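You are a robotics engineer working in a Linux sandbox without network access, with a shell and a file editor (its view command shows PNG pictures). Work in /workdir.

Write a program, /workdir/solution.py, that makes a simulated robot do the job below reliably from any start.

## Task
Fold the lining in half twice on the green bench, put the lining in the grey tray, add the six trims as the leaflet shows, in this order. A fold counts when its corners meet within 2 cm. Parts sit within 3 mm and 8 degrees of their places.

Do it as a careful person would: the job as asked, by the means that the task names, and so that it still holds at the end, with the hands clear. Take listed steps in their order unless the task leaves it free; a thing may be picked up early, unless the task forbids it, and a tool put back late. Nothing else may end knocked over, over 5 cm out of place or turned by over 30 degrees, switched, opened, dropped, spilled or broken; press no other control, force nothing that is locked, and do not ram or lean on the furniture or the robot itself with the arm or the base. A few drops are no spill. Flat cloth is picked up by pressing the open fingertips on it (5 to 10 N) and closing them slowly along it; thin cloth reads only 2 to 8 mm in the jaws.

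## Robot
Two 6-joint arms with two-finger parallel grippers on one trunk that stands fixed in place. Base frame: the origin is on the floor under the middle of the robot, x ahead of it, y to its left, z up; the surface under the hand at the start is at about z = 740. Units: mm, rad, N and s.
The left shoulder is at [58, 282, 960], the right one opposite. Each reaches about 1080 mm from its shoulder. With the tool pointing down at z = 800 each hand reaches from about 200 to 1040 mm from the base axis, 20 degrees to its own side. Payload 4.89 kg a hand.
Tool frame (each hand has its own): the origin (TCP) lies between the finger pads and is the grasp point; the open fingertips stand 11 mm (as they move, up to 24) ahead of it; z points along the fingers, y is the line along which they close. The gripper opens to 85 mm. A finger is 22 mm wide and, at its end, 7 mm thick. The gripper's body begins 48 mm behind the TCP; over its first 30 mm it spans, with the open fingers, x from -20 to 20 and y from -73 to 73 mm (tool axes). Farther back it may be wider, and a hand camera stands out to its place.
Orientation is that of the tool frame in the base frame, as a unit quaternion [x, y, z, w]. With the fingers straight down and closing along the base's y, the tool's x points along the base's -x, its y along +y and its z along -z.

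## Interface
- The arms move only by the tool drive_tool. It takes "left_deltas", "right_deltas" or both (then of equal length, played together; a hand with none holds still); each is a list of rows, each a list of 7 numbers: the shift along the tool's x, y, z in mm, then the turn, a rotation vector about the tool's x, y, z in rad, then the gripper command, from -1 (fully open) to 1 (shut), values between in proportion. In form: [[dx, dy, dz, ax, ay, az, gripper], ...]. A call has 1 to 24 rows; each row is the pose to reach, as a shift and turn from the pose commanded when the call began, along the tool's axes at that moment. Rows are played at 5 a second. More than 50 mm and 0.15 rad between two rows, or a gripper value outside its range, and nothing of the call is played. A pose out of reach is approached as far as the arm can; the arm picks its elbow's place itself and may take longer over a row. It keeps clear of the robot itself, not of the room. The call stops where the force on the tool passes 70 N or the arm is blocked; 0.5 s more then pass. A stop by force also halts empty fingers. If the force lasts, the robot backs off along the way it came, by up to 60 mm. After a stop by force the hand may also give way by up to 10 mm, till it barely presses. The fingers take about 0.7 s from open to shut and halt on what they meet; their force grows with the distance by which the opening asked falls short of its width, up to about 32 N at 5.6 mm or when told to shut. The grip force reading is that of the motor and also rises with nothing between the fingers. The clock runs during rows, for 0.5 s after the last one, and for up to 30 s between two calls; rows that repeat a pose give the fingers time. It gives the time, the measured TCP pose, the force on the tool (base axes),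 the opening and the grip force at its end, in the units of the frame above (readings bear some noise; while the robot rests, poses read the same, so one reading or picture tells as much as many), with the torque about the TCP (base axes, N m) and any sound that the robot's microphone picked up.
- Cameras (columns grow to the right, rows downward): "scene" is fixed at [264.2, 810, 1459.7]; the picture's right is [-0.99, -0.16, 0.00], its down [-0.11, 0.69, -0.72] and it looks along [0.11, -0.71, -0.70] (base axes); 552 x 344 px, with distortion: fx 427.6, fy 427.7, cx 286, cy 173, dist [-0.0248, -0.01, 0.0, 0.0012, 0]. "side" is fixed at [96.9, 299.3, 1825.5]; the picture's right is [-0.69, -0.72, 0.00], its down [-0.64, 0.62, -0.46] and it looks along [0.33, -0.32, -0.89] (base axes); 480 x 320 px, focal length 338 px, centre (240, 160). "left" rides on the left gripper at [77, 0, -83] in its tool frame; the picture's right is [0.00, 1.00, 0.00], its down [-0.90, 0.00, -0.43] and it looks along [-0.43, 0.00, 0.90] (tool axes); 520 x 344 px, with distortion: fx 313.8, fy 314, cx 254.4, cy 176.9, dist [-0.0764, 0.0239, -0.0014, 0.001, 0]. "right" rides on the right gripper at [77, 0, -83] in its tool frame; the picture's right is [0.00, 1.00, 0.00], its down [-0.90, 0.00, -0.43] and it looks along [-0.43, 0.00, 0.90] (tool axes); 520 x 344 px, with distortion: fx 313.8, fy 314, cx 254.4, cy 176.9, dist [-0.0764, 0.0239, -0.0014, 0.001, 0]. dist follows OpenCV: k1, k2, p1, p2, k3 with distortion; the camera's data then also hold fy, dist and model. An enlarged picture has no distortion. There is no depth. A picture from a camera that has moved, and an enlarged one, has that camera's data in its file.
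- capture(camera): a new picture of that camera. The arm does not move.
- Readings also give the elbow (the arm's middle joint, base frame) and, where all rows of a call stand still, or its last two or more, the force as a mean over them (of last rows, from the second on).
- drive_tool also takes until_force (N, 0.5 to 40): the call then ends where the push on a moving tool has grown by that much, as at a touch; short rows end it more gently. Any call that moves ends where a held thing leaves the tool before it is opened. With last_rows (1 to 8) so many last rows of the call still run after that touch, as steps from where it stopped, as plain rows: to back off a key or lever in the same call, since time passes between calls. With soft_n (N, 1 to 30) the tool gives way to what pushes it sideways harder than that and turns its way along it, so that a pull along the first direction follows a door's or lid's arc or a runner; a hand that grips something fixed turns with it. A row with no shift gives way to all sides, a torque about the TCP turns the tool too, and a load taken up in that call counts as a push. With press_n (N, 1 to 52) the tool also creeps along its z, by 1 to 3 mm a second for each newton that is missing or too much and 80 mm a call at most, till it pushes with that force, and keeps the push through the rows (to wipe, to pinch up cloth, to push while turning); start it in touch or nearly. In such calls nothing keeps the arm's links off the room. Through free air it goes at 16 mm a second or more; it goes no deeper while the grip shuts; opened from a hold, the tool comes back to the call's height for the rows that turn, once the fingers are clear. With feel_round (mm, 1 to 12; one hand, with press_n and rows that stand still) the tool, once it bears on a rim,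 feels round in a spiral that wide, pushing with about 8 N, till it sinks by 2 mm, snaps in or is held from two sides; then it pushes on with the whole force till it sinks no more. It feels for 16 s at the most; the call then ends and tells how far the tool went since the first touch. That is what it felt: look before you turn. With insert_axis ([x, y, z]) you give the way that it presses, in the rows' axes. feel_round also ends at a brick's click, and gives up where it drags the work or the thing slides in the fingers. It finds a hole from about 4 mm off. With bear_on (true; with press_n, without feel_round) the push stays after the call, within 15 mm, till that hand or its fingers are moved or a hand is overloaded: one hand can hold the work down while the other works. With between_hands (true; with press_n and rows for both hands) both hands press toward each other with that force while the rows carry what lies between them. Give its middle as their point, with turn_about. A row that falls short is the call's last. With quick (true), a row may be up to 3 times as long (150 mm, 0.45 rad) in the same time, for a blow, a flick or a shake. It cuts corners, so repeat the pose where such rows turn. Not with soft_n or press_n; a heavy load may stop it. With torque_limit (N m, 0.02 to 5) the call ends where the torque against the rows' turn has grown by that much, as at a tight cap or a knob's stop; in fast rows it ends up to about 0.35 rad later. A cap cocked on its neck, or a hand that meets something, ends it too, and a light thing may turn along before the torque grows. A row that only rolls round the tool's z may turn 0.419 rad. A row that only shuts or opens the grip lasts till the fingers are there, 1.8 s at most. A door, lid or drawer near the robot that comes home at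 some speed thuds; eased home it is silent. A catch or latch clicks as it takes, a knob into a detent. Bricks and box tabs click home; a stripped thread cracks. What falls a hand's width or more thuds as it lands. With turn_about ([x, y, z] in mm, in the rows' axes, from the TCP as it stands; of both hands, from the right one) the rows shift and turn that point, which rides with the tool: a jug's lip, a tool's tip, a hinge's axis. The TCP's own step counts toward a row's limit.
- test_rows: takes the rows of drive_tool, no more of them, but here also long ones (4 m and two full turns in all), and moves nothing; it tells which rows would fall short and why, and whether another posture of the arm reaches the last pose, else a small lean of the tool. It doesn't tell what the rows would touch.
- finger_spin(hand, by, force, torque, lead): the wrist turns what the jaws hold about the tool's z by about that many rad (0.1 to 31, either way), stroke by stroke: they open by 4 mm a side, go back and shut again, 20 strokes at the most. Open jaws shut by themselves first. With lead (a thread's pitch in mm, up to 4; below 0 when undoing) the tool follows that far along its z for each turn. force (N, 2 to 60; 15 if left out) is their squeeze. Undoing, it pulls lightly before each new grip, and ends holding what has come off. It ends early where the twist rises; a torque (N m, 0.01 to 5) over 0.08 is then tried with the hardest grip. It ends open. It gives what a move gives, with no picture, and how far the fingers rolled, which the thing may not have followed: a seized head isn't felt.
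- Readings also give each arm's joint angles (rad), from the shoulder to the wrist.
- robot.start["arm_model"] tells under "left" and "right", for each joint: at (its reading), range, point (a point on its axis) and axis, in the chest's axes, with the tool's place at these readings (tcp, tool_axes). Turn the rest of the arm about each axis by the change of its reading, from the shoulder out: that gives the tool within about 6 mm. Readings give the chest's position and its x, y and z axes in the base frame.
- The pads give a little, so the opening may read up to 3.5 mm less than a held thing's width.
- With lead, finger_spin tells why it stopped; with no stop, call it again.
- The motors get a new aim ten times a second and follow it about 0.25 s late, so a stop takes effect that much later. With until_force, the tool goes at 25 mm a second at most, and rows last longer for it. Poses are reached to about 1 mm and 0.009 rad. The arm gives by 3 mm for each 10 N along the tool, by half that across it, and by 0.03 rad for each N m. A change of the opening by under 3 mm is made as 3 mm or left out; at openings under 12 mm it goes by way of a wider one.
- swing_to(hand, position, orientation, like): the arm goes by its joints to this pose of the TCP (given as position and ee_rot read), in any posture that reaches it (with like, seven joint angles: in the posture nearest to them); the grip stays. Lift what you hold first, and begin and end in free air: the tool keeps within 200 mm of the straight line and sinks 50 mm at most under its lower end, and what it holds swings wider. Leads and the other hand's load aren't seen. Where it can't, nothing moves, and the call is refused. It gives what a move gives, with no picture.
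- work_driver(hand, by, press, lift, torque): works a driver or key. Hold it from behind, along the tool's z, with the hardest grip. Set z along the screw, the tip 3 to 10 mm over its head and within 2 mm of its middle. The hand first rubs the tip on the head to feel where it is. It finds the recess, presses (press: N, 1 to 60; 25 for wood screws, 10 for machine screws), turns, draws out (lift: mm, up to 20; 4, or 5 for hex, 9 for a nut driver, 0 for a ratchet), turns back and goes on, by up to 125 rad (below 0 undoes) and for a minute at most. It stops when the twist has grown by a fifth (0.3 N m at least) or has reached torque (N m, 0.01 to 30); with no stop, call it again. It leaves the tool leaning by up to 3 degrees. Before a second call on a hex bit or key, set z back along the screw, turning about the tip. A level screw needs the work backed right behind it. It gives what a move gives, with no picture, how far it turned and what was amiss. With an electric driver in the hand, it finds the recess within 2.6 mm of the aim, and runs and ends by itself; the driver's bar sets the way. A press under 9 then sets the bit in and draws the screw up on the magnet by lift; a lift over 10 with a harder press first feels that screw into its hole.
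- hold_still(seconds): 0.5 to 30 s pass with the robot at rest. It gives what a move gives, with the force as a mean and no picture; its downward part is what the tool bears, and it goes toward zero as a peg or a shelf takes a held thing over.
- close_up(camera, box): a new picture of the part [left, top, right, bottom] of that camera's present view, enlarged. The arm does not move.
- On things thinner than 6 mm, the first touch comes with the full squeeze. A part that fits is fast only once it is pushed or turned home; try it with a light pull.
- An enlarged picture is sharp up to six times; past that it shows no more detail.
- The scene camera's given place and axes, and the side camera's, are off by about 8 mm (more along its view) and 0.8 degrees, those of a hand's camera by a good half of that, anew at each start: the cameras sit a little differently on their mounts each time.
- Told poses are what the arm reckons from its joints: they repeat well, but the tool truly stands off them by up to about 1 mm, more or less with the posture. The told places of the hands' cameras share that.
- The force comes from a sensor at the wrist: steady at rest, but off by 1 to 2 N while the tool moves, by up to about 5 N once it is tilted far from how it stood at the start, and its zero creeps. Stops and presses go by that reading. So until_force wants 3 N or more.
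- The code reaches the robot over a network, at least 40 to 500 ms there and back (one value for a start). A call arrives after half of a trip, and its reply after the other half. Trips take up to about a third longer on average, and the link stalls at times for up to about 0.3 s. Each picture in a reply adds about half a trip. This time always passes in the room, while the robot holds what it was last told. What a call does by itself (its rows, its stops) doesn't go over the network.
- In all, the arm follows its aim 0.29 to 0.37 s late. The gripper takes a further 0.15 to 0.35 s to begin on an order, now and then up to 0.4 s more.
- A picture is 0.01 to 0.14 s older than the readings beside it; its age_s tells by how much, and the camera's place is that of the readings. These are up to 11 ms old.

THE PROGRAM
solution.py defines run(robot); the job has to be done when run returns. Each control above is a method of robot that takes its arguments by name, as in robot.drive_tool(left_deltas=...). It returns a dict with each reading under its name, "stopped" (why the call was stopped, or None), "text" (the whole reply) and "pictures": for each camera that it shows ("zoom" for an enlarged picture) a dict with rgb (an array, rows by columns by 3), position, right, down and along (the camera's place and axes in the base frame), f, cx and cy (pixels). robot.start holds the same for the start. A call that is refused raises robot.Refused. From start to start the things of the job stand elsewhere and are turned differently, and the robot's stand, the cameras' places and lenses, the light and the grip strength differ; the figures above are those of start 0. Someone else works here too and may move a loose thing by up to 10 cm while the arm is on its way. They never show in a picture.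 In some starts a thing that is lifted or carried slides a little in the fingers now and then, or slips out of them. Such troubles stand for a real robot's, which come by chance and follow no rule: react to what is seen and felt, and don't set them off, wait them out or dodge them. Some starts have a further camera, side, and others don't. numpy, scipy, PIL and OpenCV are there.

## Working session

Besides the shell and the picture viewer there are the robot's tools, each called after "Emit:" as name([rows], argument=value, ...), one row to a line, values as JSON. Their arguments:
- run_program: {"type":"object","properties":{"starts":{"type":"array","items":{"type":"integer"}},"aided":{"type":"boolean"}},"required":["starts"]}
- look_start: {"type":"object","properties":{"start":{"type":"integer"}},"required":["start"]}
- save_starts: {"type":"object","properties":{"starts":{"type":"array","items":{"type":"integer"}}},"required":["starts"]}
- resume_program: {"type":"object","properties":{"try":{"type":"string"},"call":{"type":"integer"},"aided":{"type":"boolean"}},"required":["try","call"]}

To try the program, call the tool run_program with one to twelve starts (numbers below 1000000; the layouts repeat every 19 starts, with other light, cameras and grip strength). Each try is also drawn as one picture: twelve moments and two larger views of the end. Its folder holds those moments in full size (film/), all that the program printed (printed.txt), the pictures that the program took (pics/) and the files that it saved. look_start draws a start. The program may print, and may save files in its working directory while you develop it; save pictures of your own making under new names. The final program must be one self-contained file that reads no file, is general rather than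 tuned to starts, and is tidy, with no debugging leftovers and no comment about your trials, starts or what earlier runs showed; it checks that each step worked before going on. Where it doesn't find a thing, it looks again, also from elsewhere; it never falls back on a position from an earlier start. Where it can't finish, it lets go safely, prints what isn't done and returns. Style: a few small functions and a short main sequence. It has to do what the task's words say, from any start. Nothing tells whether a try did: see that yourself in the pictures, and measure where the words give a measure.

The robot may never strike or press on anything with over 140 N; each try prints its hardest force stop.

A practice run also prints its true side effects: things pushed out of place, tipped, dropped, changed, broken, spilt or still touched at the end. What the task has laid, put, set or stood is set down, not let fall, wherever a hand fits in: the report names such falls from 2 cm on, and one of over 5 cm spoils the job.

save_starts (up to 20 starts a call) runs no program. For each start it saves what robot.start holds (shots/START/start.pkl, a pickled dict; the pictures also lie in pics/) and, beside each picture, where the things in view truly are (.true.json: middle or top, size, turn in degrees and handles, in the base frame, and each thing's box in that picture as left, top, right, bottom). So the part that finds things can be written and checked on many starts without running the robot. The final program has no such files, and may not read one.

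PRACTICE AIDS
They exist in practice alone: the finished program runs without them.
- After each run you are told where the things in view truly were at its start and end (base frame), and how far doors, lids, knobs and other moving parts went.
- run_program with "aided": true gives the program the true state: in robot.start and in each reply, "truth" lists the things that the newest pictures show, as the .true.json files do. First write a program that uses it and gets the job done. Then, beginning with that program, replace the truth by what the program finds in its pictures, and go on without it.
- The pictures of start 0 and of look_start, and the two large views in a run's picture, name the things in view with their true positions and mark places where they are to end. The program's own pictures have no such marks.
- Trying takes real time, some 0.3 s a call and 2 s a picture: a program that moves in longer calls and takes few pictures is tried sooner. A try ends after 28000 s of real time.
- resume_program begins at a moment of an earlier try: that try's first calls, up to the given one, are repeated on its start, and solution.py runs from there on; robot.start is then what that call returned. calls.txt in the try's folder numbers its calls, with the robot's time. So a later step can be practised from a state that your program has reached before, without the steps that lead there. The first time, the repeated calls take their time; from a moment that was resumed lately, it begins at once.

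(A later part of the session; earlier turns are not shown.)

Emit:
run_program(starts=[551,552,553,554,555,556,557,558,559,560,561,562], aided=true)

```text
start 551: the program ran to its end; ended at 433 s after 248 calls; force stops 0; side effects: none; picture: runs/082_start551/film.png
truly, at the start (base frame, mm): lining middle [407.0, -355.0, 753.0], its own corners [[380.0, -401.0, 741.0], [317.0, -346.0, 741.0], [361.0, -203.0, 741.0], [522.0, -417.0, 741.0]], 38% lying open; green bench top [620.0, 125.0, 740.0], turned 90.0 degrees; grey tray top [360.0, 170.0, 746.0], turned -90.0 degrees; small webbing roll middle [540.0, 433.0, 761.0], turned -9.0 degrees; small thread cone middle [466.0, 446.0, 788.0], turned -84.0 degrees; zip tape roll middle [418.0, 368.0, 764.0], turned -84.0 degrees; wound bobbin middle [406.0, 421.0, 755.0], turned 35.0 degrees; wound bobbin middle [357.0, 361.0, 755.0], turned -50.0 degrees; strap buckle middle [247.0, 392.0, 755.0], turned 75.0 degrees; tray leaflet middle [690.0, -10.0, 873.0], turned -90.0 degrees; trims board middle [400.0, 401.0, 747.0], turned -84.0 degrees; grey tray middle [420.0, 170.0, 774.0], turned -90.0 degrees
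truly, at the end (base frame, mm): lining middle [359.0, 166.0, 750.0], its own corners [[428.0, 86.0, 747.0], [427.0, 83.0, 747.0], [435.0, 105.0, 747.0], [419.0, 86.0, 748.0]], 25% lying open; green bench top [620.0, 125.0, 740.0], turned 90.0 degrees; grey tray top [360.0, 170.0, 746.0], turned -90.0 degrees; small webbing roll middle [540.0, 433.0, 761.0], turned -9.0 degrees; small thread cone middle [466.0, 446.0, 788.0], turned -84.0 degrees; zip tape roll middle [418.0, 368.0, 764.0], turned -84.0 degrees; wound bobbin middle [406.0, 421.0, 755.0], turned 35.0 degrees; wound bobbin middle [357.0, 361.0, 755.0], turned -50.0 degrees; strap buckle middle [247.0, 392.0, 755.0], turned 75.0 degrees; grey tray middle [420.0, 170.0, 774.0], turned -90.0 degrees; trims board middle [400.0, 401.0, 747.0], turned -84.0 degrees; tray leaflet middle [690.0, -10.0, 873.0], turned -90.0 degrees

start 552: the program ran to its end; ended at 448 s after 224 calls; force stops 1, the hardest at 70 N; side effects: none; picture: runs/082_start552/film.png
truly, at the start (base frame, mm): lining middle [535.0, -412.0, 753.0], its own corners [[492.0, -449.0, 741.0], [447.0, -378.0, 741.0], [543.0, -260.0, 741.0], [618.0, -510.0, 741.0]], 39% lying open; green bench top [670.0, 75.0, 740.0], turned 90.0 degrees; grey tray top [410.0, 120.0, 746.0], turned -90.0 degrees; small webbing roll middle [586.0, 300.0, 761.0], turned -94.0 degrees; small thread cone middle [585.0, 474.0, 759.0], turned 177.0 degrees; zip tape roll middle [476.0, 308.0, 764.0], turned -94.0 degrees; wound bobbin middle [457.0, 366.0, 755.0], turned 154.0 degrees; wound bobbin middle [401.0, 367.0, 755.0], turned 131.0 degrees; strap buckle middle [313.0, 346.0, 757.0], turned -23.0 degrees; tray leaflet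 middle [740.0, -60.0, 873.0], turned -90.0 degrees; trims board middle [464.0, 344.0, 747.0], turned -94.0 degrees; grey tray middle [470.0, 120.0, 774.0], turned -90.0 degrees; roll of pouch cloth middle [904.0, -450.0, 782.0], turned -180.0 degrees
truly, at the end (base frame, mm): lining middle [414.0, 124.0, 751.0], its own corners [[498.0, 65.0, 748.0], [491.0, 60.0, 748.0], [497.0, 58.0, 747.0], [490.0, 56.0, 747.0]], 24% lying open; green bench top [670.0, 75.0, 740.0], turned 90.0 degrees; grey tray top [410.0, 120.0, 746.0], turned -90.0 degrees; small webbing roll middle [586.0, 300.0, 761.0], turned -94.0 degrees; small thread cone middle [585.0, 474.0, 759.0], turned 177.0 degrees; zip tape roll middle [476.0, 308.0, 764.0], turned -94.0 degrees; wound bobbin middle [457.0, 366.0, 755.0], turned 154.0 degrees; wound bobbin middle [401.0, 367.0, 755.0], turned 131.0 degrees; strap buckle middle [313.0, 346.0, 757.0], turned -23.0 degrees; grey tray middle [470.0, 120.0, 774.0], turned -90.0 degrees; trims board middle [464.0, 344.0, 747.0], turned -94.0 degrees; tray leaflet middle [740.0, -60.0, 873.0], turned -90.0 degrees

start 553: the program ran to its end; ended at 405 s after 240 calls; force stops 0; side effects: none; picture: runs/082_start553/film.png
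truly, at the start (base frame, mm): lining middle [426.0, -448.0, 758.0], its own corners [[394.0, -480.0, 741.0], [342.0, -437.0, 755.0], [368.0, -394.0, 745.0], [524.0, -515.0, 741.0]], 27% lying open; green bench top [620.0, 125.0, 740.0], turned 90.0 degrees; grey tray top [360.0, 170.0, 746.0], turned -90.0 degrees; small webbing roll middle [581.0, 346.0, 760.0], turned -114.0 degrees; small thread cone middle [529.0, 421.0, 788.0], turned 93.0 degrees; zip tape roll middle [418.0, 372.0, 764.0], turned -18.0 degrees; wound bobbin middle [312.0, 428.0, 755.0], turned -132.0 degrees; wound bobbin middle [407.0, 433.0, 755.0], turned 87.0 degrees; strap buckle middle [295.0, 350.0, 759.0], turned 19.0 degrees; tray leaflet middle [690.0, -10.0, 873.0], turned -90.0 degrees; roll of pouch cloth middle [854.0, -400.0, 782.0], turned -180.0 degrees; grey tray middle [420.0, 170.0, 774.0], turned -90.0 degrees; trims board middle [415.0, 390.0, 747.0], turned -90.0 degrees
truly, at the end (base frame, mm): lining middle [356.0, 160.0, 752.0], its own corners [[430.0, 87.0, 747.0], [428.0, 86.0, 747.0], [436.0, 100.0, 748.0], [423.0, 87.0, 748.0]], 23% lying open; green bench top [620.0, 125.0, 740.0], turned 90.0 degrees; grey tray top [360.0, 170.0, 746.0], turned -90.0 degrees; small webbing roll middle [581.0, 346.0, 760.0], turned -114.0 degrees; small thread cone middle [529.0, 421.0, 788.0], turned 93.0 degrees; zip tape roll middle [418.0, 372.0, 764.0], turned -18.0 degrees; wound bobbin middle [312.0, 428.0, 755.0], turned -132.0 degrees; wound bobbin middle [407.0, 433.0, 755.0], turned 87.0 degrees; strap buckle middle [295.0, 350.0, 759.0], turned 19.0 degrees; grey tray middle [420.0, 170.0, 774.0], turned -90.0 degrees; trims board middle [415.0, 390.0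, 747.0], turned -90.0 degrees; tray leaflet middle [690.0, -10.0, 873.0], turned -90.0 degrees

start 554: the program ran to its end; ended at 370 s after 196 calls; force stops 0; side effects: none; picture: runs/082_start554/film.png
truly, at the start (base frame, mm): lining middle [524.0, -470.0, 755.0], its own corners [[510.0, -512.0, 741.0], [435.0, -485.0, 744.0], [473.0, -320.0, 741.0], [630.0, -528.0, 741.0]], 36% lying open; green bench top [720.0, 25.0, 740.0], turned 90.0 degrees; grey tray top [460.0, 70.0, 746.0], turned -90.0 degrees; small webbing roll middle [608.0, 373.0, 760.0], turned -4.0 degrees; small thread cone middle [434.0, 339.0, 788.0], turned 68.0 degrees; zip tape roll middle [547.0, 258.0, 764.0], turned -88.0 degrees; wound bobbin middle [497.0, 314.0, 755.0], turned 154.0 degrees; wound bobbin middle [479.0, 265.0, 755.0], turned -88.0 degrees; strap buckle middle [360.0, 263.0, 753.0], turned -165.0 degrees; grey tray middle [520.0, 70.0, 774.0], turned -90.0 degrees; trims board middle [531.0, 292.0, 747.0], turned -88.0 degrees; tray leaflet middle [790.0, -110.0, 873.0], turned -90.0 degrees
truly, at the end (base frame, mm): lining middle [458.0, 69.0, 752.0], its own corners [[532.0, -6.0, 747.0], [510.0, -11.0, 747.0], [541.0, 5.0, 747.0], [534.0, 0.0, 747.0]], 24% lying open; green bench top [720.0, 25.0, 740.0], turned 90.0 degrees; grey tray top [460.0, 70.0, 746.0], turned -90.0 degrees; small webbing roll middle [608.0, 373.0, 760.0], turned -4.0 degrees; small thread cone middle [434.0, 339.0, 788.0], turned 68.0 degrees; zip tape roll middle [547.0, 258.0, 764.0], turned -88.0 degrees; wound bobbin middle [497.0, 314.0, 755.0], turned 154.0 degrees; wound bobbin middle [479.0, 265.0, 755.0], turned -88.0 degrees; strap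 buckle middle [360.0, 263.0, 753.0], turned -165.0 degrees; grey tray middle [520.0, 70.0, 774.0], turned -90.0 degrees; trims board middle [531.0, 292.0, 747.0], turned -88.0 degrees; tray leaflet middle [790.0, -110.0, 873.0], turned -90.0 degrees

start 555: the program ran to its end; ended at 486 s after 266 calls; force stops 2, the hardest at 70 N; side effects: none; picture: runs/082_start555/film.png
truly, at the start (base frame, mm): lining middle [366.0, -433.0, 759.0], its own corners [[320.0, -468.0, 741.0], [298.0, -389.0, 747.0], [323.0, -369.0, 760.0], [451.0, -514.0, 741.0]], 27% lying open; green bench top [620.0, 125.0, 740.0], turned 90.0 degrees; grey tray top [360.0, 170.0, 746.0], turned -90.0 degrees; small webbing roll middle [543.0, 357.0, 761.0], turned 56.0 degrees; small thread cone middle [482.0, 448.0, 788.0], turned -81.0 degrees; zip tape roll middle [435.0, 351.0, 764.0], turned 38.0 degrees; wound bobbin middle [394.0, 424.0, 755.0], turned -47.0 degrees; wound bobbin middle [351.0, 334.0, 755.0], turned 75.0 degrees; strap buckle middle [274.0, 421.0, 759.0], turned -33.0 degrees; tray leaflet middle [691.0, -38.0, 873.0], turned -90.0 degrees; trims board middle [396.0, 383.0, 747.0], turned -91.0 degrees; grey tray middle [420.0, 170.0, 774.0], turned -90.0 degrees
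truly, at the end (base frame, mm): lining middle [360.0, 166.0, 751.0], its own corners [[432.0, 89.0, 748.0], [434.0, 88.0, 747.0], [437.0, 102.0, 748.0], [424.0, 88.0, 748.0]], 25% lying open; green bench top [620.0, 125.0, 740.0], turned 90.0 degrees; grey tray top [360.0, 170.0, 746.0], turned -90.0 degrees; small webbing roll middle [543.0, 357.0, 761.0], turned 56.0 degrees; small thread cone middle [482.0, 448.0, 788.0], turned -81.0 degrees; zip tape roll middle [435.0, 351.0, 764.0], turned 38.0 degrees; wound bobbin middle [394.0, 424.0, 755.0], turned -47.0 degrees; wound bobbin middle [351.0, 334.0, 755.0], turned 75.0 degrees; strap buckle middle [274.0, 421.0, 759.0], turned -33.0 degrees; grey tray middle [420.0, 170.0, 774.0], turned -90.0 degrees; trims board middle [396.0, 383.0, 747.0], turned -91.0 degrees; tray leaflet middle [691.0, -38.0, 873.0], turned -90.0 degrees

start 556: the program ran to its end; ended at 504 s after 265 calls; force stops 4, the hardest at 70 N; side effects: none; picture: runs/082_start556/film.png
truly, at the start (base frame, mm): lining middle [456.0, -364.0, 753.0], its own corners [[418.0, -397.0, 741.0], [369.0, -333.0, 741.0], [444.0, -219.0, 741.0], [556.0, -455.0, 741.0]], 38% lying open; green bench top [620.0, 125.0, 740.0], turned 90.0 degrees; grey tray top [360.0, 170.0, 746.0], turned -90.0 degrees; small webbing roll middle [545.0, 360.0, 761.0], turned -87.0 degrees; small thread cone middle [517.0, 528.0, 759.0], turned -20.0 degrees; zip tape roll middle [421.0, 362.0, 764.0], turned 98.0 degrees; wound bobbin middle [363.0, 426.0, 755.0], turned -87.0 degrees; wound bobbin middle [336.0, 363.0, 755.0], turned 163.0 degrees; strap buckle middle [274.0, 382.0, 758.0], turned 118.0 degrees; tray leaflet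 middle [690.0, -10.0, 873.0], turned -90.0 degrees; roll of pouch cloth middle [854.0, -400.0, 782.0], turned -180.0 degrees; trims board middle [418.0, 389.0, 747.0], turned -87.0 degrees
truly, at the end (base frame, mm): lining middle [368.0, 173.0, 750.0], its own corners [[447.0, 106.0, 749.0], [444.0, 104.0, 748.0], [447.0, 101.0, 747.0], [442.0, 100.0, 747.0]], 25% lying open; green bench top [620.0, 125.0, 740.0], turned 90.0 degrees; grey tray top [360.0, 170.0, 746.0], turned -90.0 degrees; small webbing roll middle [545.0, 360.0, 761.0], turned -87.0 degrees; small thread cone middle [517.0, 528.0, 759.0], turned -20.0 degrees; zip tape roll middle [421.0, 362.0, 764.0], turned 98.0 degrees; wound bobbin middle [363.0, 426.0, 755.0], turned -87.0 degrees; wound bobbin middle [336.0, 363.0, 755.0], turned 163.0 degrees; strap buckle middle [274.0, 382.0, 758.0], turned 118.0 degrees; grey tray middle [420.0, 170.0, 774.0], turned -90.0 degrees; trims board middle [418.0, 389.0, 747.0], turned -87.0 degrees; tray leaflet middle [690.0, -10.0, 873.0], turned -90.0 degrees

start 557: the program ran to its end; ended at 459 s after 231 calls; force stops 0; side effects: none; picture: runs/082_start557/film.png
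truly, at the start (base frame, mm): lining middle [458.0, -534.0, 754.0], its own corners [[429.0, -572.0, 741.0], [367.0, -522.0, 742.0], [404.0, -438.0, 749.0], [570.0, -592.0, 741.0]], 33% lying open; green bench top [620.0, 25.0, 740.0], turned 90.0 degrees; grey tray top [360.0, 70.0, 746.0], turned -90.0 degrees; small webbing roll middle [564.0, 312.0, 761.0], turned 98.0 degrees; small thread cone middle [442.0, 431.0, 759.0], turned -173.0 degrees; zip tape roll middle [418.0, 240.0, 764.0], turned -80.0 degrees; wound bobbin middle [317.0, 251.0, 755.0], turned -170.0 degrees; wound bobbin middle [321.0, 328.0, 755.0], turned 23.0 degrees; strap buckle middle [245.0, 306.0, 752.0], turned -90.0 degrees; grey tray middle [420.0, 70.0, 774.0], turned -90.0 degrees; tray leaflet middle [690.0, -110.0, 873.0], turned -90.0 degrees; trims board middle [415.0, 290.0, 747.0], turned -90.0 degrees; roll of pouch cloth middle [854.0, -500.0, 782.0], turned -180.0 degrees
truly, at the end (base frame, mm): lining middle [362.0, 70.0, 752.0], its own corners [[438.0, -1.0, 750.0], [437.0, 2.0, 749.0], [442.0, 1.0, 748.0], [438.0, 3.0, 747.0]], 23% lying open; green bench top [620.0, 25.0, 740.0], turned 90.0 degrees; grey tray top [360.0, 70.0, 746.0], turned -90.0 degrees; small webbing roll middle [564.0, 312.0, 761.0], turned 98.0 degrees; small thread cone middle [442.0, 431.0, 759.0], turned -173.0 degrees; zip tape roll middle [418.0, 240.0, 764.0], turned -80.0 degrees; wound bobbin middle [317.0, 251.0, 755.0], turned -170.0 degrees; wound bobbin middle [321.0, 328.0, 755.0], turned 23.0 degrees; strap buckle middle [245.0, 306.0, 752.0], turned -90.0 degrees; grey tray middle [420.0, 70.0, 774.0], turned -90.0 degrees; trims board middle [415.0, 290.0, 747.0],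 turned -90.0 degrees; tray leaflet middle [690.0, -110.0, 873.0], turned -90.0 degrees

start 558: the program ran to its end; ended at 486 s after 244 calls; force stops 2, the hardest at 70 N; side effects: none; picture: runs/082_start558/film.png
truly, at the start (base frame, mm): lining middle [359.0, -552.0, 758.0], its own corners [[320.0, -564.0, 741.0], [282.0, -499.0, 750.0], [344.0, -476.0, 791.0], [409.0, -661.0, 741.0]], 29% lying open; green bench top [620.0, 25.0, 740.0], turned 90.0 degrees; small webbing roll middle [563.0, 351.0, 761.0], turned -111.0 degrees; small thread cone middle [469.0, 332.0, 788.0], turned -87.0 degrees; zip tape roll middle [418.0, 257.0, 764.0], turned -87.0 degrees; wound bobbin middle [400.0, 317.0, 755.0], turned -38.0 degrees; wound bobbin middle [350.0, 264.0, 755.0], turned -87.0 degrees; strap buckle middle [271.0, 353.0, 755.0], turned 64.0 degrees; roll of pouch cloth middle [854.0, -500.0, 782.0], turned -180.0 degrees; grey tray middle [420.0, 70.0, 774.0], turned -90.0 degrees; trims board middle [401.0, 291.0, 747.0], turned -87.0 degrees; tray leaflet middle [690.0, -110.0, 873.0], turned -90.0 degrees; roll of pouch cloth middle [969.0, -510.0, 790.0], turned -180.0 degrees
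truly, at the end (base frame, mm): lining middle [361.0, 66.0, 751.0], its own corners [[441.0, 11.0, 749.0], [431.0, -7.0, 748.0], [439.0, -10.0, 747.0], [435.0, -11.0, 747.0]], 24% lying open; grey tray top [360.0, 70.0, 746.0], turned -90.0 degrees; small webbing roll middle [563.0, 351.0, 761.0], turned -111.0 degrees; small thread cone middle [469.0, 332.0, 788.0], turned -87.0 degrees; zip tape roll middle [418.0, 257.0, 764.0], turned -87.0 degrees; wound bobbin middle [400.0, 317.0, 755.0], turned -38.0 degrees; wound bobbin middle [350.0, 264.0, 755.0], turned -87.0 degrees; strap buckle middle [271.0, 353.0, 755.0], turned 64.0 degrees; grey tray middle [420.0, 70.0, 774.0], turned -90.0 degrees; trims board middle [401.0, 291.0, 747.0], turned -87.0 degrees; tray leaflet middle [690.0, -110.0, 873.0], turned -90.0 degrees

start 559: the program ran to its end; ended at 466 s after 243 calls; force stops 3, the hardest at 70 N; side effects: none; picture: runs/082_start559/film.png
truly, at the start (base frame, mm): lining middle [442.0, -526.0, 756.0], its own corners [[398.0, -546.0, 741.0], [368.0, -473.0, 748.0], [443.0, -446.0, 747.0], [493.0, -634.0, 741.0]], 32% lying open; green bench top [670.0, 75.0, 740.0], turned 90.0 degrees; grey tray top [410.0, 120.0, 746.0], turned -90.0 degrees; small webbing roll middle [634.0, 401.0, 759.0], turned -174.0 degrees; small thread cone middle [489.0, 402.0, 788.0], turned -18.0 degrees; zip tape roll middle [480.0, 305.0, 764.0], turned -90.0 degrees; wound bobbin middle [418.0, 344.0, 755.0], turned 171.0 degrees; wound bobbin middle [373.0, 383.0, 755.0], turned -103.0 degrees; strap buckle middle [565.0, 313.0, 755.0], turned 3.0 degrees; grey tray middle [470.0, 120.0, 774.0], turned -90.0 degrees; trims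 board middle [465.0, 340.0, 747.0], turned -90.0 degrees; tray leaflet middle [740.0, -60.0, 873.0], turned -90.0 degrees; roll of pouch cloth middle [904.0, -450.0, 782.0], turned -180.0 degrees
truly, at the end (base frame, mm): lining middle [410.0, 116.0, 751.0], its own corners [[487.0, 43.0, 748.0], [487.0, 44.0, 747.0], [490.0, 55.0, 750.0], [480.0, 42.0, 749.0]], 25% lying open; green bench top [670.0, 75.0, 740.0], turned 90.0 degrees; grey tray top [410.0, 120.0, 746.0], turned -90.0 degrees; small webbing roll middle [634.0, 401.0, 759.0], turned -174.0 degrees; small thread cone middle [489.0, 402.0, 788.0], turned -18.0 degrees; zip tape roll middle [480.0, 305.0, 764.0], turned -90.0 degrees; wound bobbin middle [418.0, 344.0, 755.0], turned 171.0 degrees; wound bobbin middle [373.0, 383.0, 755.0], turned -103.0 degrees; strap buckle middle [565.0, 313.0, 755.0], turned 3.0 degrees; grey tray middle [470.0, 120.0, 774.0], turned -90.0 degrees; trims board middle [465.0, 340.0, 747.0], turned -90.0 degrees; tray leaflet middle [740.0, -60.0, 873.0], turned -90.0 degrees

start 560: the program ran to its end; ended at 395 s after 224 calls; force stops 0; side effects: none; picture: runs/082_start560/film.png
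truly, at the start (base frame, mm): lining middle [388.0, -389.0, 755.0], its own corners [[360.0, -418.0, 741.0], [299.0, -371.0, 745.0], [355.0, -286.0, 741.0], [481.0, -476.0, 741.0]], 32% lying open; green bench top [620.0, 175.0, 740.0], turned 90.0 degrees; grey tray top [360.0, 220.0, 746.0], turned -90.0 degrees; small webbing roll middle [570.0, 451.0, 761.0], turned 163.0 degrees; small thread cone middle [461.0, 476.0, 788.0], turned -113.0 degrees; zip tape roll middle [417.0, 391.0, 764.0], turned -4.0 degrees; wound bobbin middle [399.0, 465.0, 755.0], turned 105.0 degrees; wound bobbin middle [362.0, 415.0, 755.0], turned -90.0 degrees; strap buckle middle [279.0, 424.0, 759.0], turned 163.0 degrees; tray leaflet middle [690.0, 40.0, 873.0], turned -90.0 degrees; grey tray middle [420.0, 220.0, 774.0], turned -90.0 degrees; trims board middle [415.0, 440.0, 747.0], turned -90.0 degrees
truly, at the end (base frame, mm): lining middle [364.0, 220.0, 750.0], its own corners [[439.0, 151.0, 748.0], [442.0, 148.0, 747.0], [437.0, 151.0, 749.0], [436.0, 150.0, 748.0]], 24% lying open; green bench top [620.0, 175.0, 740.0], turned 90.0 degrees; grey tray top [360.0, 220.0, 746.0], turned -90.0 degrees; small webbing roll middle [570.0, 451.0, 761.0], turned 163.0 degrees; small thread cone middle [461.0, 476.0, 788.0], turned -113.0 degrees; zip tape roll middle [417.0, 391.0, 764.0], turned -4.0 degrees; wound bobbin middle [399.0, 465.0, 755.0], turned 105.0 degrees; wound bobbin middle [362.0, 415.0, 755.0], turned -90.0 degrees; strap buckle middle [279.0, 424.0, 759.0], turned 163.0 degrees; grey tray middle [420.0, 220.0, 774.0], turned -90.0 degrees; trims board middle [415.0, 440.0, 747.0], turned -90.0 degrees; tray leaflet middle [690.0, 40.0, 873.0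], turned -90.0 degrees

start 561: the program ran to its end; ended at 392 s after 207 calls; force stops 0; side effects: none; picture: runs/082_start561/film.png
truly, at the start (base frame, mm): lining middle [487.0, -411.0, 754.0], its own corners [[447.0, -431.0, 741.0], [411.0, -368.0, 745.0], [550.0, -257.0, 741.0], [549.0, -514.0, 741.0]], 37% lying open; green bench top [670.0, 75.0, 740.0], turned 90.0 degrees; grey tray top [410.0, 120.0, 746.0], turned -90.0 degrees; small webbing roll middle [603.0, 414.0, 760.0], turned 78.0 degrees; small thread cone middle [338.0, 397.0, 788.0], turned 24.0 degrees; zip tape roll middle [472.0, 302.0, 764.0], turned -90.0 degrees; wound bobbin middle [466.0, 378.0, 755.0], turned 28.0 degrees; wound bobbin middle [405.0, 376.0, 755.0], turned 53.0 degrees; strap buckle middle [303.0, 286.0, 755.0], turned 1.0 degrees; tray leaflet middle [740.0, -60.0, 873.0], turned -90.0 degrees; grey tray middle [470.0, 120.0, 774.0], turned -90.0 degrees; trims board middle [457.0, 337.0, 747.0], turned -90.0 degrees; roll of pouch cloth middle [904.0, -450.0, 782.0], turned -180.0 degrees
truly, at the end (base frame, mm): lining middle [409.0, 115.0, 750.0], its own corners [[491.0, 55.0, 747.0], [474.0, 34.0, 749.0], [481.0, 33.0, 748.0], [477.0, 37.0, 747.0]], 25% lying open; green bench top [670.0, 75.0, 740.0], turned 90.0 degrees; grey tray top [410.0, 120.0, 746.0], turned -90.0 degrees; small webbing roll middle [603.0, 414.0, 760.0], turned 78.0 degrees; small thread cone middle [338.0, 397.0, 788.0], turned 24.0 degrees; zip tape roll middle [472.0, 302.0, 764.0], turned -90.0 degrees; wound bobbin middle [466.0, 378.0, 755.0], turned 28.0 degrees; wound bobbin middle [405.0, 376.0, 755.0], turned 53.0 degrees; strap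 buckle middle [303.0, 286.0, 755.0], turned 1.0 degrees; grey tray middle [470.0, 120.0, 774.0], turned -90.0 degrees; trims board middle [457.0, 337.0, 747.0], turned -90.0 degrees; tray leaflet middle [740.0, -60.0, 873.0], turned -90.0 degrees

start 562: the program ran to its end; ended at 405 s after 232 calls; force stops 0; side effects: none; picture: runs/082_start562/film.png
truly, at the start (base frame, mm): lining middle [388.0, -415.0, 755.0], its own corners [[344.0, -440.0, 741.0], [321.0, -399.0, 762.0], [378.0, -278.0, 741.0], [446.0, -497.0, 742.0]], 33% lying open; green bench top [620.0, 125.0, 740.0], turned 90.0 degrees; grey tray top [360.0, 170.0, 746.0], turned -90.0 degrees; small webbing roll middle [564.0, 363.0, 761.0], turned -71.0 degrees; small thread cone middle [534.0, 444.0, 788.0], turned 84.0 degrees; zip tape roll middle [414.0, 367.0, 764.0], turned -91.0 degrees; wound bobbin middle [392.0, 429.0, 755.0], turned -50.0 degrees; wound bobbin middle [346.0, 378.0, 755.0], turned -91.0 degrees; strap buckle middle [249.0, 362.0, 755.0], turned 133.0 degrees; tray leaflet middle [690.0, -10.0, 873.0], turned -90.0 degrees; grey tray middle [420.0, 170.0, 774.0], turned -90.0 degrees; trims board middle [400.0, 402.0, 747.0], turned -91.0 degrees; roll of pouch cloth middle [854.0, -400.0, 782.0], turned -180.0 degrees
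truly, at the end (base frame, mm): lining middle [362.0, 167.0, 753.0], its own corners [[439.0, 101.0, 749.0], [434.0, 101.0, 749.0], [438.0, 98.0, 747.0], [433.0, 99.0, 747.0]], 21% lying open; green bench top [620.0, 125.0, 740.0], turned 90.0 degrees; grey tray top [360.0, 170.0, 746.0], turned -90.0 degrees; small webbing roll middle [564.0, 363.0, 761.0], turned -71.0 degrees; small thread cone middle [534.0, 444.0, 788.0], turned 84.0 degrees; zip tape roll middle [414.0, 367.0, 764.0], turned -91.0 degrees; wound bobbin middle [392.0, 429.0, 755.0], turned -50.0 degrees; wound bobbin middle [346.0, 378.0, 755.0], turned -91.0 degrees; strap buckle middle [249.0, 362.0, 755.0], turned 133.0 degrees; grey tray middle [420.0, 170.0, 774.0], turned -90.0 degrees; trims board middle [400.0, 402.0, 747.0], turned -91.0 degrees; tray leaflet middle [690.0, -10.0, 873.0], turned -90.0 degrees
```

```bash
cd /workdir; python3 tmp/cl.py 082; for f in runs/082_*; do echo $f; grep -h "^LAY" $f/log.txt | sed 's/L area.*rot//' | cut -c1-130; done
```

```text
551 depth 69.0, tip -2, force 16 oooototttottttFrST t 430 h -11 T L (6,-4) R (2,-1) up (1,5,-1) ins (31,21) true (29,17) (31,21) | (167,160) r17 (1,1) (-9,-1) (-6,0) = 9 g 8.4 | (162,160) r-2 (1,3) (-8,3) (7,22) = 24 
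552 depth 60.0, tip -2, force 12 oooototX!tottFrST t 444 h 39 T L (7,-2) R (5,-5) up (1,2,1) ins (30,20) true (30,22) (31,21) | (161,159) r7 (3,-4) (-2,-1) (2,0) = 7 g 6.8 | (165,153) r7 (7,1) (1,4) (9,8) = 12 
553 depth 75.0, tip -2, force 12 oooootottotttFrST t 402 h -16 T L (4,-6) R (1,-7) up (-2,7,-2) ins (30,21) true (28,17) (30,24) | (165,163) r13 (0,-3) (-7,-3) (-4,-3) = 7 g 7.2 | (162,153) r0 (2,1) (-5,1) (8,14) = 18 
554 depth 60.0, tip -2, force 12 oooottttFrST t 367 h 39 T L (5,0) R (5,-5) up (-4,-2,-19) ins (30,21) true (11,22) (30,22) | (165,160) r9 (5,-3) (-30,-13) (-6,-11) = 36 g 3.2 | (166,159) r-1 (7,5) (-24,-12) (-2,-6) = 34 
555 depth 69.0, tip -2 ooooootttttX!tX!ttttFrST t 483 h -14 T L (6,-9) R (-2,-5) up (-2,8,0) ins (30,21) true (30,20) (31,27) | (165,163) r15 (-2,-3) (-10,-2) (-6,-5) = 9 g 6.8 | (159,156) r-1 (-2,1) (-10,0) (3,14) = 19 
556 depth 60.0, tip -2, force 12 oototootttX!tX!tX!tX!tttFrST t 501 h 39 T L (7,0) R (4,-6) up (2,0,3) ins (30,20) true (29,22) (32,22) | (160,163) r1 (4,-6) (-2,-4) (1,-1) = 7 g 7.5 | (160,156) r3 (5,1) (2,4) (5,6) = 8 
557 depth 69.0, tip -2, force 16 oooootttttttFrST t 455 h 27 T L (10,-6) R (4,-8) up (-1,4,1) ins (30,20) true (31,20) (32,25) | (162,159) r7 (3,-4) (-2,-2) (-1,-6) = 6 g 11.2 | (166,150) r3 (4,-2) (-1,-1) (0,-4) = 5 
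558 depth 69.0, tip -2, force 16 ooottX!tX!tttttttFrST t 483 h 9 T L (10,-6) R (4,-7) up (-1,4,0) ins (30,21) true (31,20) (30,25) | (162,160) r6 (4,-4) (-4,1) (0,0) = 9 g 7.8 | (161,154) r0 (4,1) (-4,4) (6,22) = 22 
559 depth 69.0, tip -2 ooooottX!tX!tX!ttttFrST t 463 h -19 T L (8,-9) R (2,-7) up (7,8,-2) ins (30,20) true (28,16) (31,22) | (164,162) r11 (0,-4) (-6,-2) (-3,-4) = 7 g 4.1 | (161,155) r1 (0,-1) (-7,-2) (3,11) = 16 
560 depth 75.0, tip -2, force 12 oooottottttFrST t 392 h -19 T L (3,-4) R (-4,-2) up (-1,3,-1) ins (30,21) true (29,19) (32,25) | (164,161) r1 (-5,-1) (-8,-6) (-6,-3) = 10 g 10.9 | (162,155) r3 (-3,3) (-6,2) (-5,3) = 6 
561 depth 69.0, tip -2 oooototttFrST t 388 h 28 T L (7,-10) R (3,-11) up (1,10,0) ins (30,21) true (29,15) (31,23) | (161,164) r9 (3,-9) (-7,-6) (3,-1) = 10 g 6.7 | (166,160) r-2 (4,-4) (-3,-3) (13,19) = 27 
562 depth 75.0, tip -2, force 12 oooootttttttFrST t 402 h 45 T L (7,-7) R (3,-9) up (-1,4,0) ins (30,21) true (30,17) (32,22) | (162,164) r9 (3,-7) (-1,-2) (4,-1) = 7 g 7.7 | (160,148) r1 (5,-1) (1,2) (6,2) = 6 
runs/082_start551
LAY packet  17  (1,1) (-9,-1) (-6,0) = 9 z [1 1 2 3] L1 [-127 -553] g 20.1 F [-0.3  0.6  1. ]
LAY shut (1,1) (-9,0) (-7,1) = 10 z [1 1 3 3] L1 [ 76 -95] g 8.4 F [-0.6  3.5 17.3]
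LAY up (1,1) (-8,-1) (3,12) = 16 z [1 1 2 3] L1 [ 71 -94] g 6.5 F [-0.4  0.7  1.2]
LAY in (2,3) (-7,3) (9,22) = 24 z [7 7 8 7] L1 [  65 -116] g 6.5 F [ 0.1 -0.1  1.1]
LAY tray  -2  (1,3) (-8,3) (7,22) = 24 z [7 7 8 7] L1 [ 46 -86] g 85.1 F [-0.8  1.2  0.9]
runs/082_start552
LAY packet  7  (3,-4) (-2,-1) (2,0) = 7 z [1 1 3 3] L1 [ -33 -574] g 20.4 F [ 0.1 -0.4 -0.1]
LAY shut (5,-4) (0,-1) (2,1) = 5 z [1 1 3 3] L1 [ 75 -95] g 6.8 F [-0.7  3.2 11.1]
LAY up (4,-3) (-1,-1) (1,3) = 7 z [1 1 3 3] L1 [ 80 -77] g 4.4 F [ 0.1 -1.  -0.6]
LAY in (6,2) (0,5) (2,11) = 11 z [7 7 8 9] L1 [  78 -101] g 4.8 F [ 0.1 -0.2  0.9]
LAY tray  7  (7,1) (1,4) (9,8) = 12 z [7 7 8 8] L1 [ 48 -70] g 85.2 F [-0.3  0.  -0.9]
runs/082_start553
LAY packet  13  (0,-3) (-7,-3) (-4,-3) = 7 z [1 2 3 4] L1 [ -94 -561] g 20.3 F [-0.1  0.5 -0.2]
LAY shut (1,-5) (-6,-5) (-4,-6) = 8 z [1 2 3 4] L1 [ 70 -86] g 7.2 F [-0.9  3.4 11.5]
LAY up (1,-8) (-6,-8) (2,-3) = 10 z [1 1 3 3] L1 [ 73 -80] g 4.8 F [-0.2 -0.7 -0.6]
LAY in (1,2) (-6,1) (7,13) = 17 z [7 7 8 8] L1 [  69 -107] g 4.8 F [ 0.4 -0.3 -0.1]
LAY tray  0  (2,1) (-5,1) (8,14) = 18 z [7 7 8 8] L1 [ 44 -85] g 85.1 F [ 1.3 -0.2 -0.8]
runs/082_start554
LAY packet  9  (5,-3) (-30,-13) (-6,-11) = 36 z [1 1 1 1] L1 [ -38 -615] g 20.0 F [ 0.1  0.3 -0.4]
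LAY shut (4,-4) (-26,-14) (-2,-8) = 32 z [1 1 1 2] L1 [ 82 -90] g 3.2 F [-1.3  3.4 11.7]
LAY up (5,-5) (-25,-25) (0,-18) = 36 z [1 2 1 1] L1 [ 82 -77] g 3.2 F [ 0.2  0.5 -0.4]
LAY in (7,5) (-24,-12) (-2,-6) = 35 z [7 7 7 7] L1 [  75 -105] g 3.2 F [-0.9  0.  -0.1]
LAY tray  -1  (7,5) (-24,-12) (-2,-6) = 34 z [7 7 7 7] L1 [ 52 -69] g 85.1 F [-1.2  0.6  0.5]
runs/082_start555
LAY packet  15  (-2,-3) (-10,-2) (-6,-5) = 9 z [1 1 2 3] L1 [-103 -555] g 20.3 F [0.6 0.9 1. ]
LAY shut (-3,-3) (-10,-3) (-9,-3) = 10 z [1 1 2 3] L1 [ 87 -91] g 6.8 F [-0.9  2.3  8. ]
LAY up (-2,-4) (-10,-3) (1,7) = 14 z [1 1 2 3] L1 [ 77 -86] g 6.5 F [0.9 0.9 0.6]
LAY in (-2,0) (-9,-1) (4,13) = 19 z [7 8 9 8] L1 [  73 -110] g 6.0 F [0.7 0.5 0.8]
LAY tray  -1  (-2,1) (-10,0) (3,14) = 19 z [7 8 8 8] L1 [ 53 -81] g 85.3 F [-0.4  1.2  0.3]
runs/082_start556
LAY packet  1  (4,-6) (-2,-4) (1,-1) = 7 z [1 1 3 3] L1 [  45 -595] g 19.5 F [ 0.   0.5 -0.3]
LAY shut (4,-6) (0,-4) (3,-1) = 7 z [1 1 3 3] L1 [ 74 -96] g 7.5 F [ 0.4  4.  11.5]
LAY up (4,-5) (0,-4) (3,-2) = 6 z [1 1 3 3] L1 [ 81 -87] g 6.3 F [-0.4  0.4 -0.6]
LAY in (5,1) (2,4) (5,6) = 8 z [7 7 8 9] L1 [  82 -109] g 6.0 F [ 0.   0.  -0.4]
LAY tray  3  (5,1) (2,4) (5,6) = 8 z [7 7 8 9] L1 [ 54 -73] g 85.2 F [-0.4  0.6 -1. ]
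runs/082_start557
LAY packet  7  (3,-4) (-2,-2) (-1,-6) = 6 z [1 2 3 3] L1 [ -33 -613] g 20.0 F [ 0.2 -0.1 -0.6]
LAY shut (2,-4) (-2,-3) (-1,-7) = 7 z [1 2 3 3] L1 [ 77 -80] g 11.2 F [ 0.4  4.7 15.3]
LAY up (5,-5) (-1,-2) (0,-7) = 7 z [1 2 3 4] L1 [ 78 -75] g 11.2 F [ 0.3 -0.3 -0.5]
LAY in (4,-2) (-1,0) (0,-3) = 5 z [ 7  8  9 10] L1 [ 77 -94] g 11.2 F [-0.1 -0.1 -0.2]
LAY tray  3  (4,-2) (-1,-1) (0,-4) = 5 z [ 7  8  9 10] L1 [ 51 -69] g 85.2 F [ 1.1  0.5 -2. ]
runs/082_start558
LAY packet  6  (4,-4) (-4,1) (0,0) = 9 z [1 2 3 4] L1 [ -30 -612] g 20.0 F [-0.4  0.2  0.2]
LAY shut (4,-4) (-4,0) (-4,1) = 9 z [1 2 3 3] L1 [ 80 -90] g 7.8 F [-0.8  4.8 15.6]
LAY up (5,-5) (-4,0) (2,11) = 15 z [1 2 3 4] L1 [ 79 -84] g 4.8 F [-0.2  0.2  0.1]
LAY in (4,0) (-4,3) (6,21) = 21 z [7 7 8 9] L1 [  76 -110] g 4.8 F [-0.3  0.1  0.1]
LAY tray  0  (4,1) (-4,4) (6,22) = 22 z [7 7 8 9] L1 [ 52 -81] g 85.1 F [-0.4 -0.5 -0.8]
runs/082_start559
LAY packet  11  (0,-4) (-6,-2) (-3,-4) = 7 z [1 1 3 5] L1 [ -75 -566] g 20.0 F [-0.7 -1.3 -0.2]
LAY shut (0,-4) (-7,-3) (-6,-3) = 7 z [1 2 3 4] L1 [ 83 -90] g 4.1 F [-0.1  1.3  6. ]
LAY up (0,-3) (-7,-3) (-1,4) = 9 z [1 1 3 4] L1 [ 79 -82] g 4.1 F [-1.  -0.9 -0.5]
LAY in (0,-1) (-7,-1) (3,12) = 16 z [ 7  8  9 10] L1 [  76 -105] g 4.1 F [ 0.1 -1.2 -0.1]
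LAY tray  1  (0,-1) (-7,-2) (3,11) = 16 z [ 7  8  9 10] L1 [ 51 -76] g 85.1 F [-0.5 -0.3 -0.9]
runs/082_start560
LAY packet  1  (-5,-1) (-8,-6) (-6,-3) = 10 z [1 1 2 4] L1 [  60 -556] g 20.3 F [-0.1  0.2 -0.1]
LAY shut (-4,-2) (-7,-7) (-6,-5) = 9 z [1 1 2 3] L1 [ 85 -76] g 10.9 F [-1.1  2.3 15.1]
LAY up (-4,-2) (-8,-7) (-7,-6) = 10 z [1 2 2 3] L1 [ 84 -68] g 4.4 F [ 0.2 -0.1 -0.8]
LAY in (-3,3) (-6,2) (-5,3) = 6 z [7 8 8 9] L1 [ 83 -93] g 4.4 F [-0.4 -1.  -0.4]
LAY tray  3  (-3,3) (-6,2) (-5,3) = 6 z [7 8 8 9] L1 [ 54 -74] g 84.8 F [-0.2 -0.4 -0.8]
runs/082_start561
LAY packet  9  (3,-9) (-7,-6) (3,-1) = 10 z [1 1 3 2] L1 [ -56 -566] g 20.0 F [-0.3 -0.3  0.1]
LAY shut (3,-9) (-6,-7) (1,0) = 10 z [1 1 2 3] L1 [ 77 -92] g 6.7 F [-0.3  2.1  7.4]
LAY up (3,-8) (-4,-6) (10,10) = 21 z [1 1 2 1] L1 [ 69 -86] g 6.1 F [-0.5 -0.3  0.1]
LAY in (4,-3) (-2,-3) (15,18) = 27 z [7 7 9 7] L1 [  64 -111] g 6.1 F [-0.2 -1.  -0.4]
LAY tray  -2  (4,-4) (-3,-3) (13,19) = 27 z [7 8 9 7] L1 [ 46 -80] g 85.1 F [-1.  -0.8  0.4]
runs/082_start562
LAY packet  9  (3,-7) (-1,-2) (4,-1) = 7 z [1 1 2 3] L1 [ -49 -570] g 19.9 F [0.  0.  0.1]
LAY shut (3,-8) (-2,-4) (5,-3) = 8 z [1 1 2 3] L1 [ 76 -83] g 7.7 F [-0.7  3.7 11.4]
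LAY up (4,-8) (-1,-4) (5,-4) = 8 z [1 1 2 3] L1 [ 75 -71] g 3.8 F [ 0.3 -0.1 -0.2]
LAY in (6,-2) (2,2) (7,1) = 7 z [7 7 9 9] L1 [ 72 -93] g 3.8 F [ 0.1 -0.3 -0.4]
LAY tray  1  (5,-1) (1,2) (6,2) = 6 z [7 7 9 9] L1 [ 48 -70] g 85.0 F [-0.8  0.2 -0.8]
```

```bash
cd /workdir; cat tmp/pick.py; for s in 551 558 561 556 560 562; do ls runs/082_start$s/s*_l.png | tail -4 | xargs -n1 basename | tr '\n' ' '; echo; done
```

```text
import cv2,glob,numpy as np,sys
# pick.py ncols run_start:sNNN,sNNN ... 
n=int(sys.argv[1]); W=min(1500//n,520);H=W*344//520; ims=[]
for a in sys.argv[2:]:
    r,ids=a.split(':'); d=sorted(glob.glob('/workdir/runs/'+r.replace('_','_start')+'*'))[-1]
    for i in ids.split(','):
        x=glob.glob(d+'/s%03d_*.png'%int(i))[0]
        im=cv2.resize(cv2.imread(x),(W,H),interpolation=cv2.INTER_AREA); cv2.putText(im,r+' '+x.split('/')[-1][:-4],(3,12),0,.4,(0,255,255)); ims.append(im)
while len(ims)%n: ims.append(np.zeros((H,W,3),np.uint8))
cv2.imwrite('/workdir/tmp/a.png',np.vstack([np.hstack(ims[i:i+n]) for i in range(0,len(ims),n)]))
s046_l.png s047_l.png s048_l.png s049_l.png 
s046_l.png s047_l.png s048_l.png s049_l.png 
s041_l.png s042_l.png s043_l.png s044_l.png 
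s047_l.png s048_l.png s049_l.png s050_l.png 
s043_l.png s044_l.png s045_l.png s046_l.png 
s044_l.png s045_l.png s046_l.png s047_l.png 
```

```bash
cd /workdir; python3 tmp/pick.py 4 082_551:46,47,48,49 082_558:46,47,48,49 082_561:41,42,43,44 082_556:47,48,49,50 082_560:43,44,45,46 082_562:44,45,46,47
```

```text
(no output)
```

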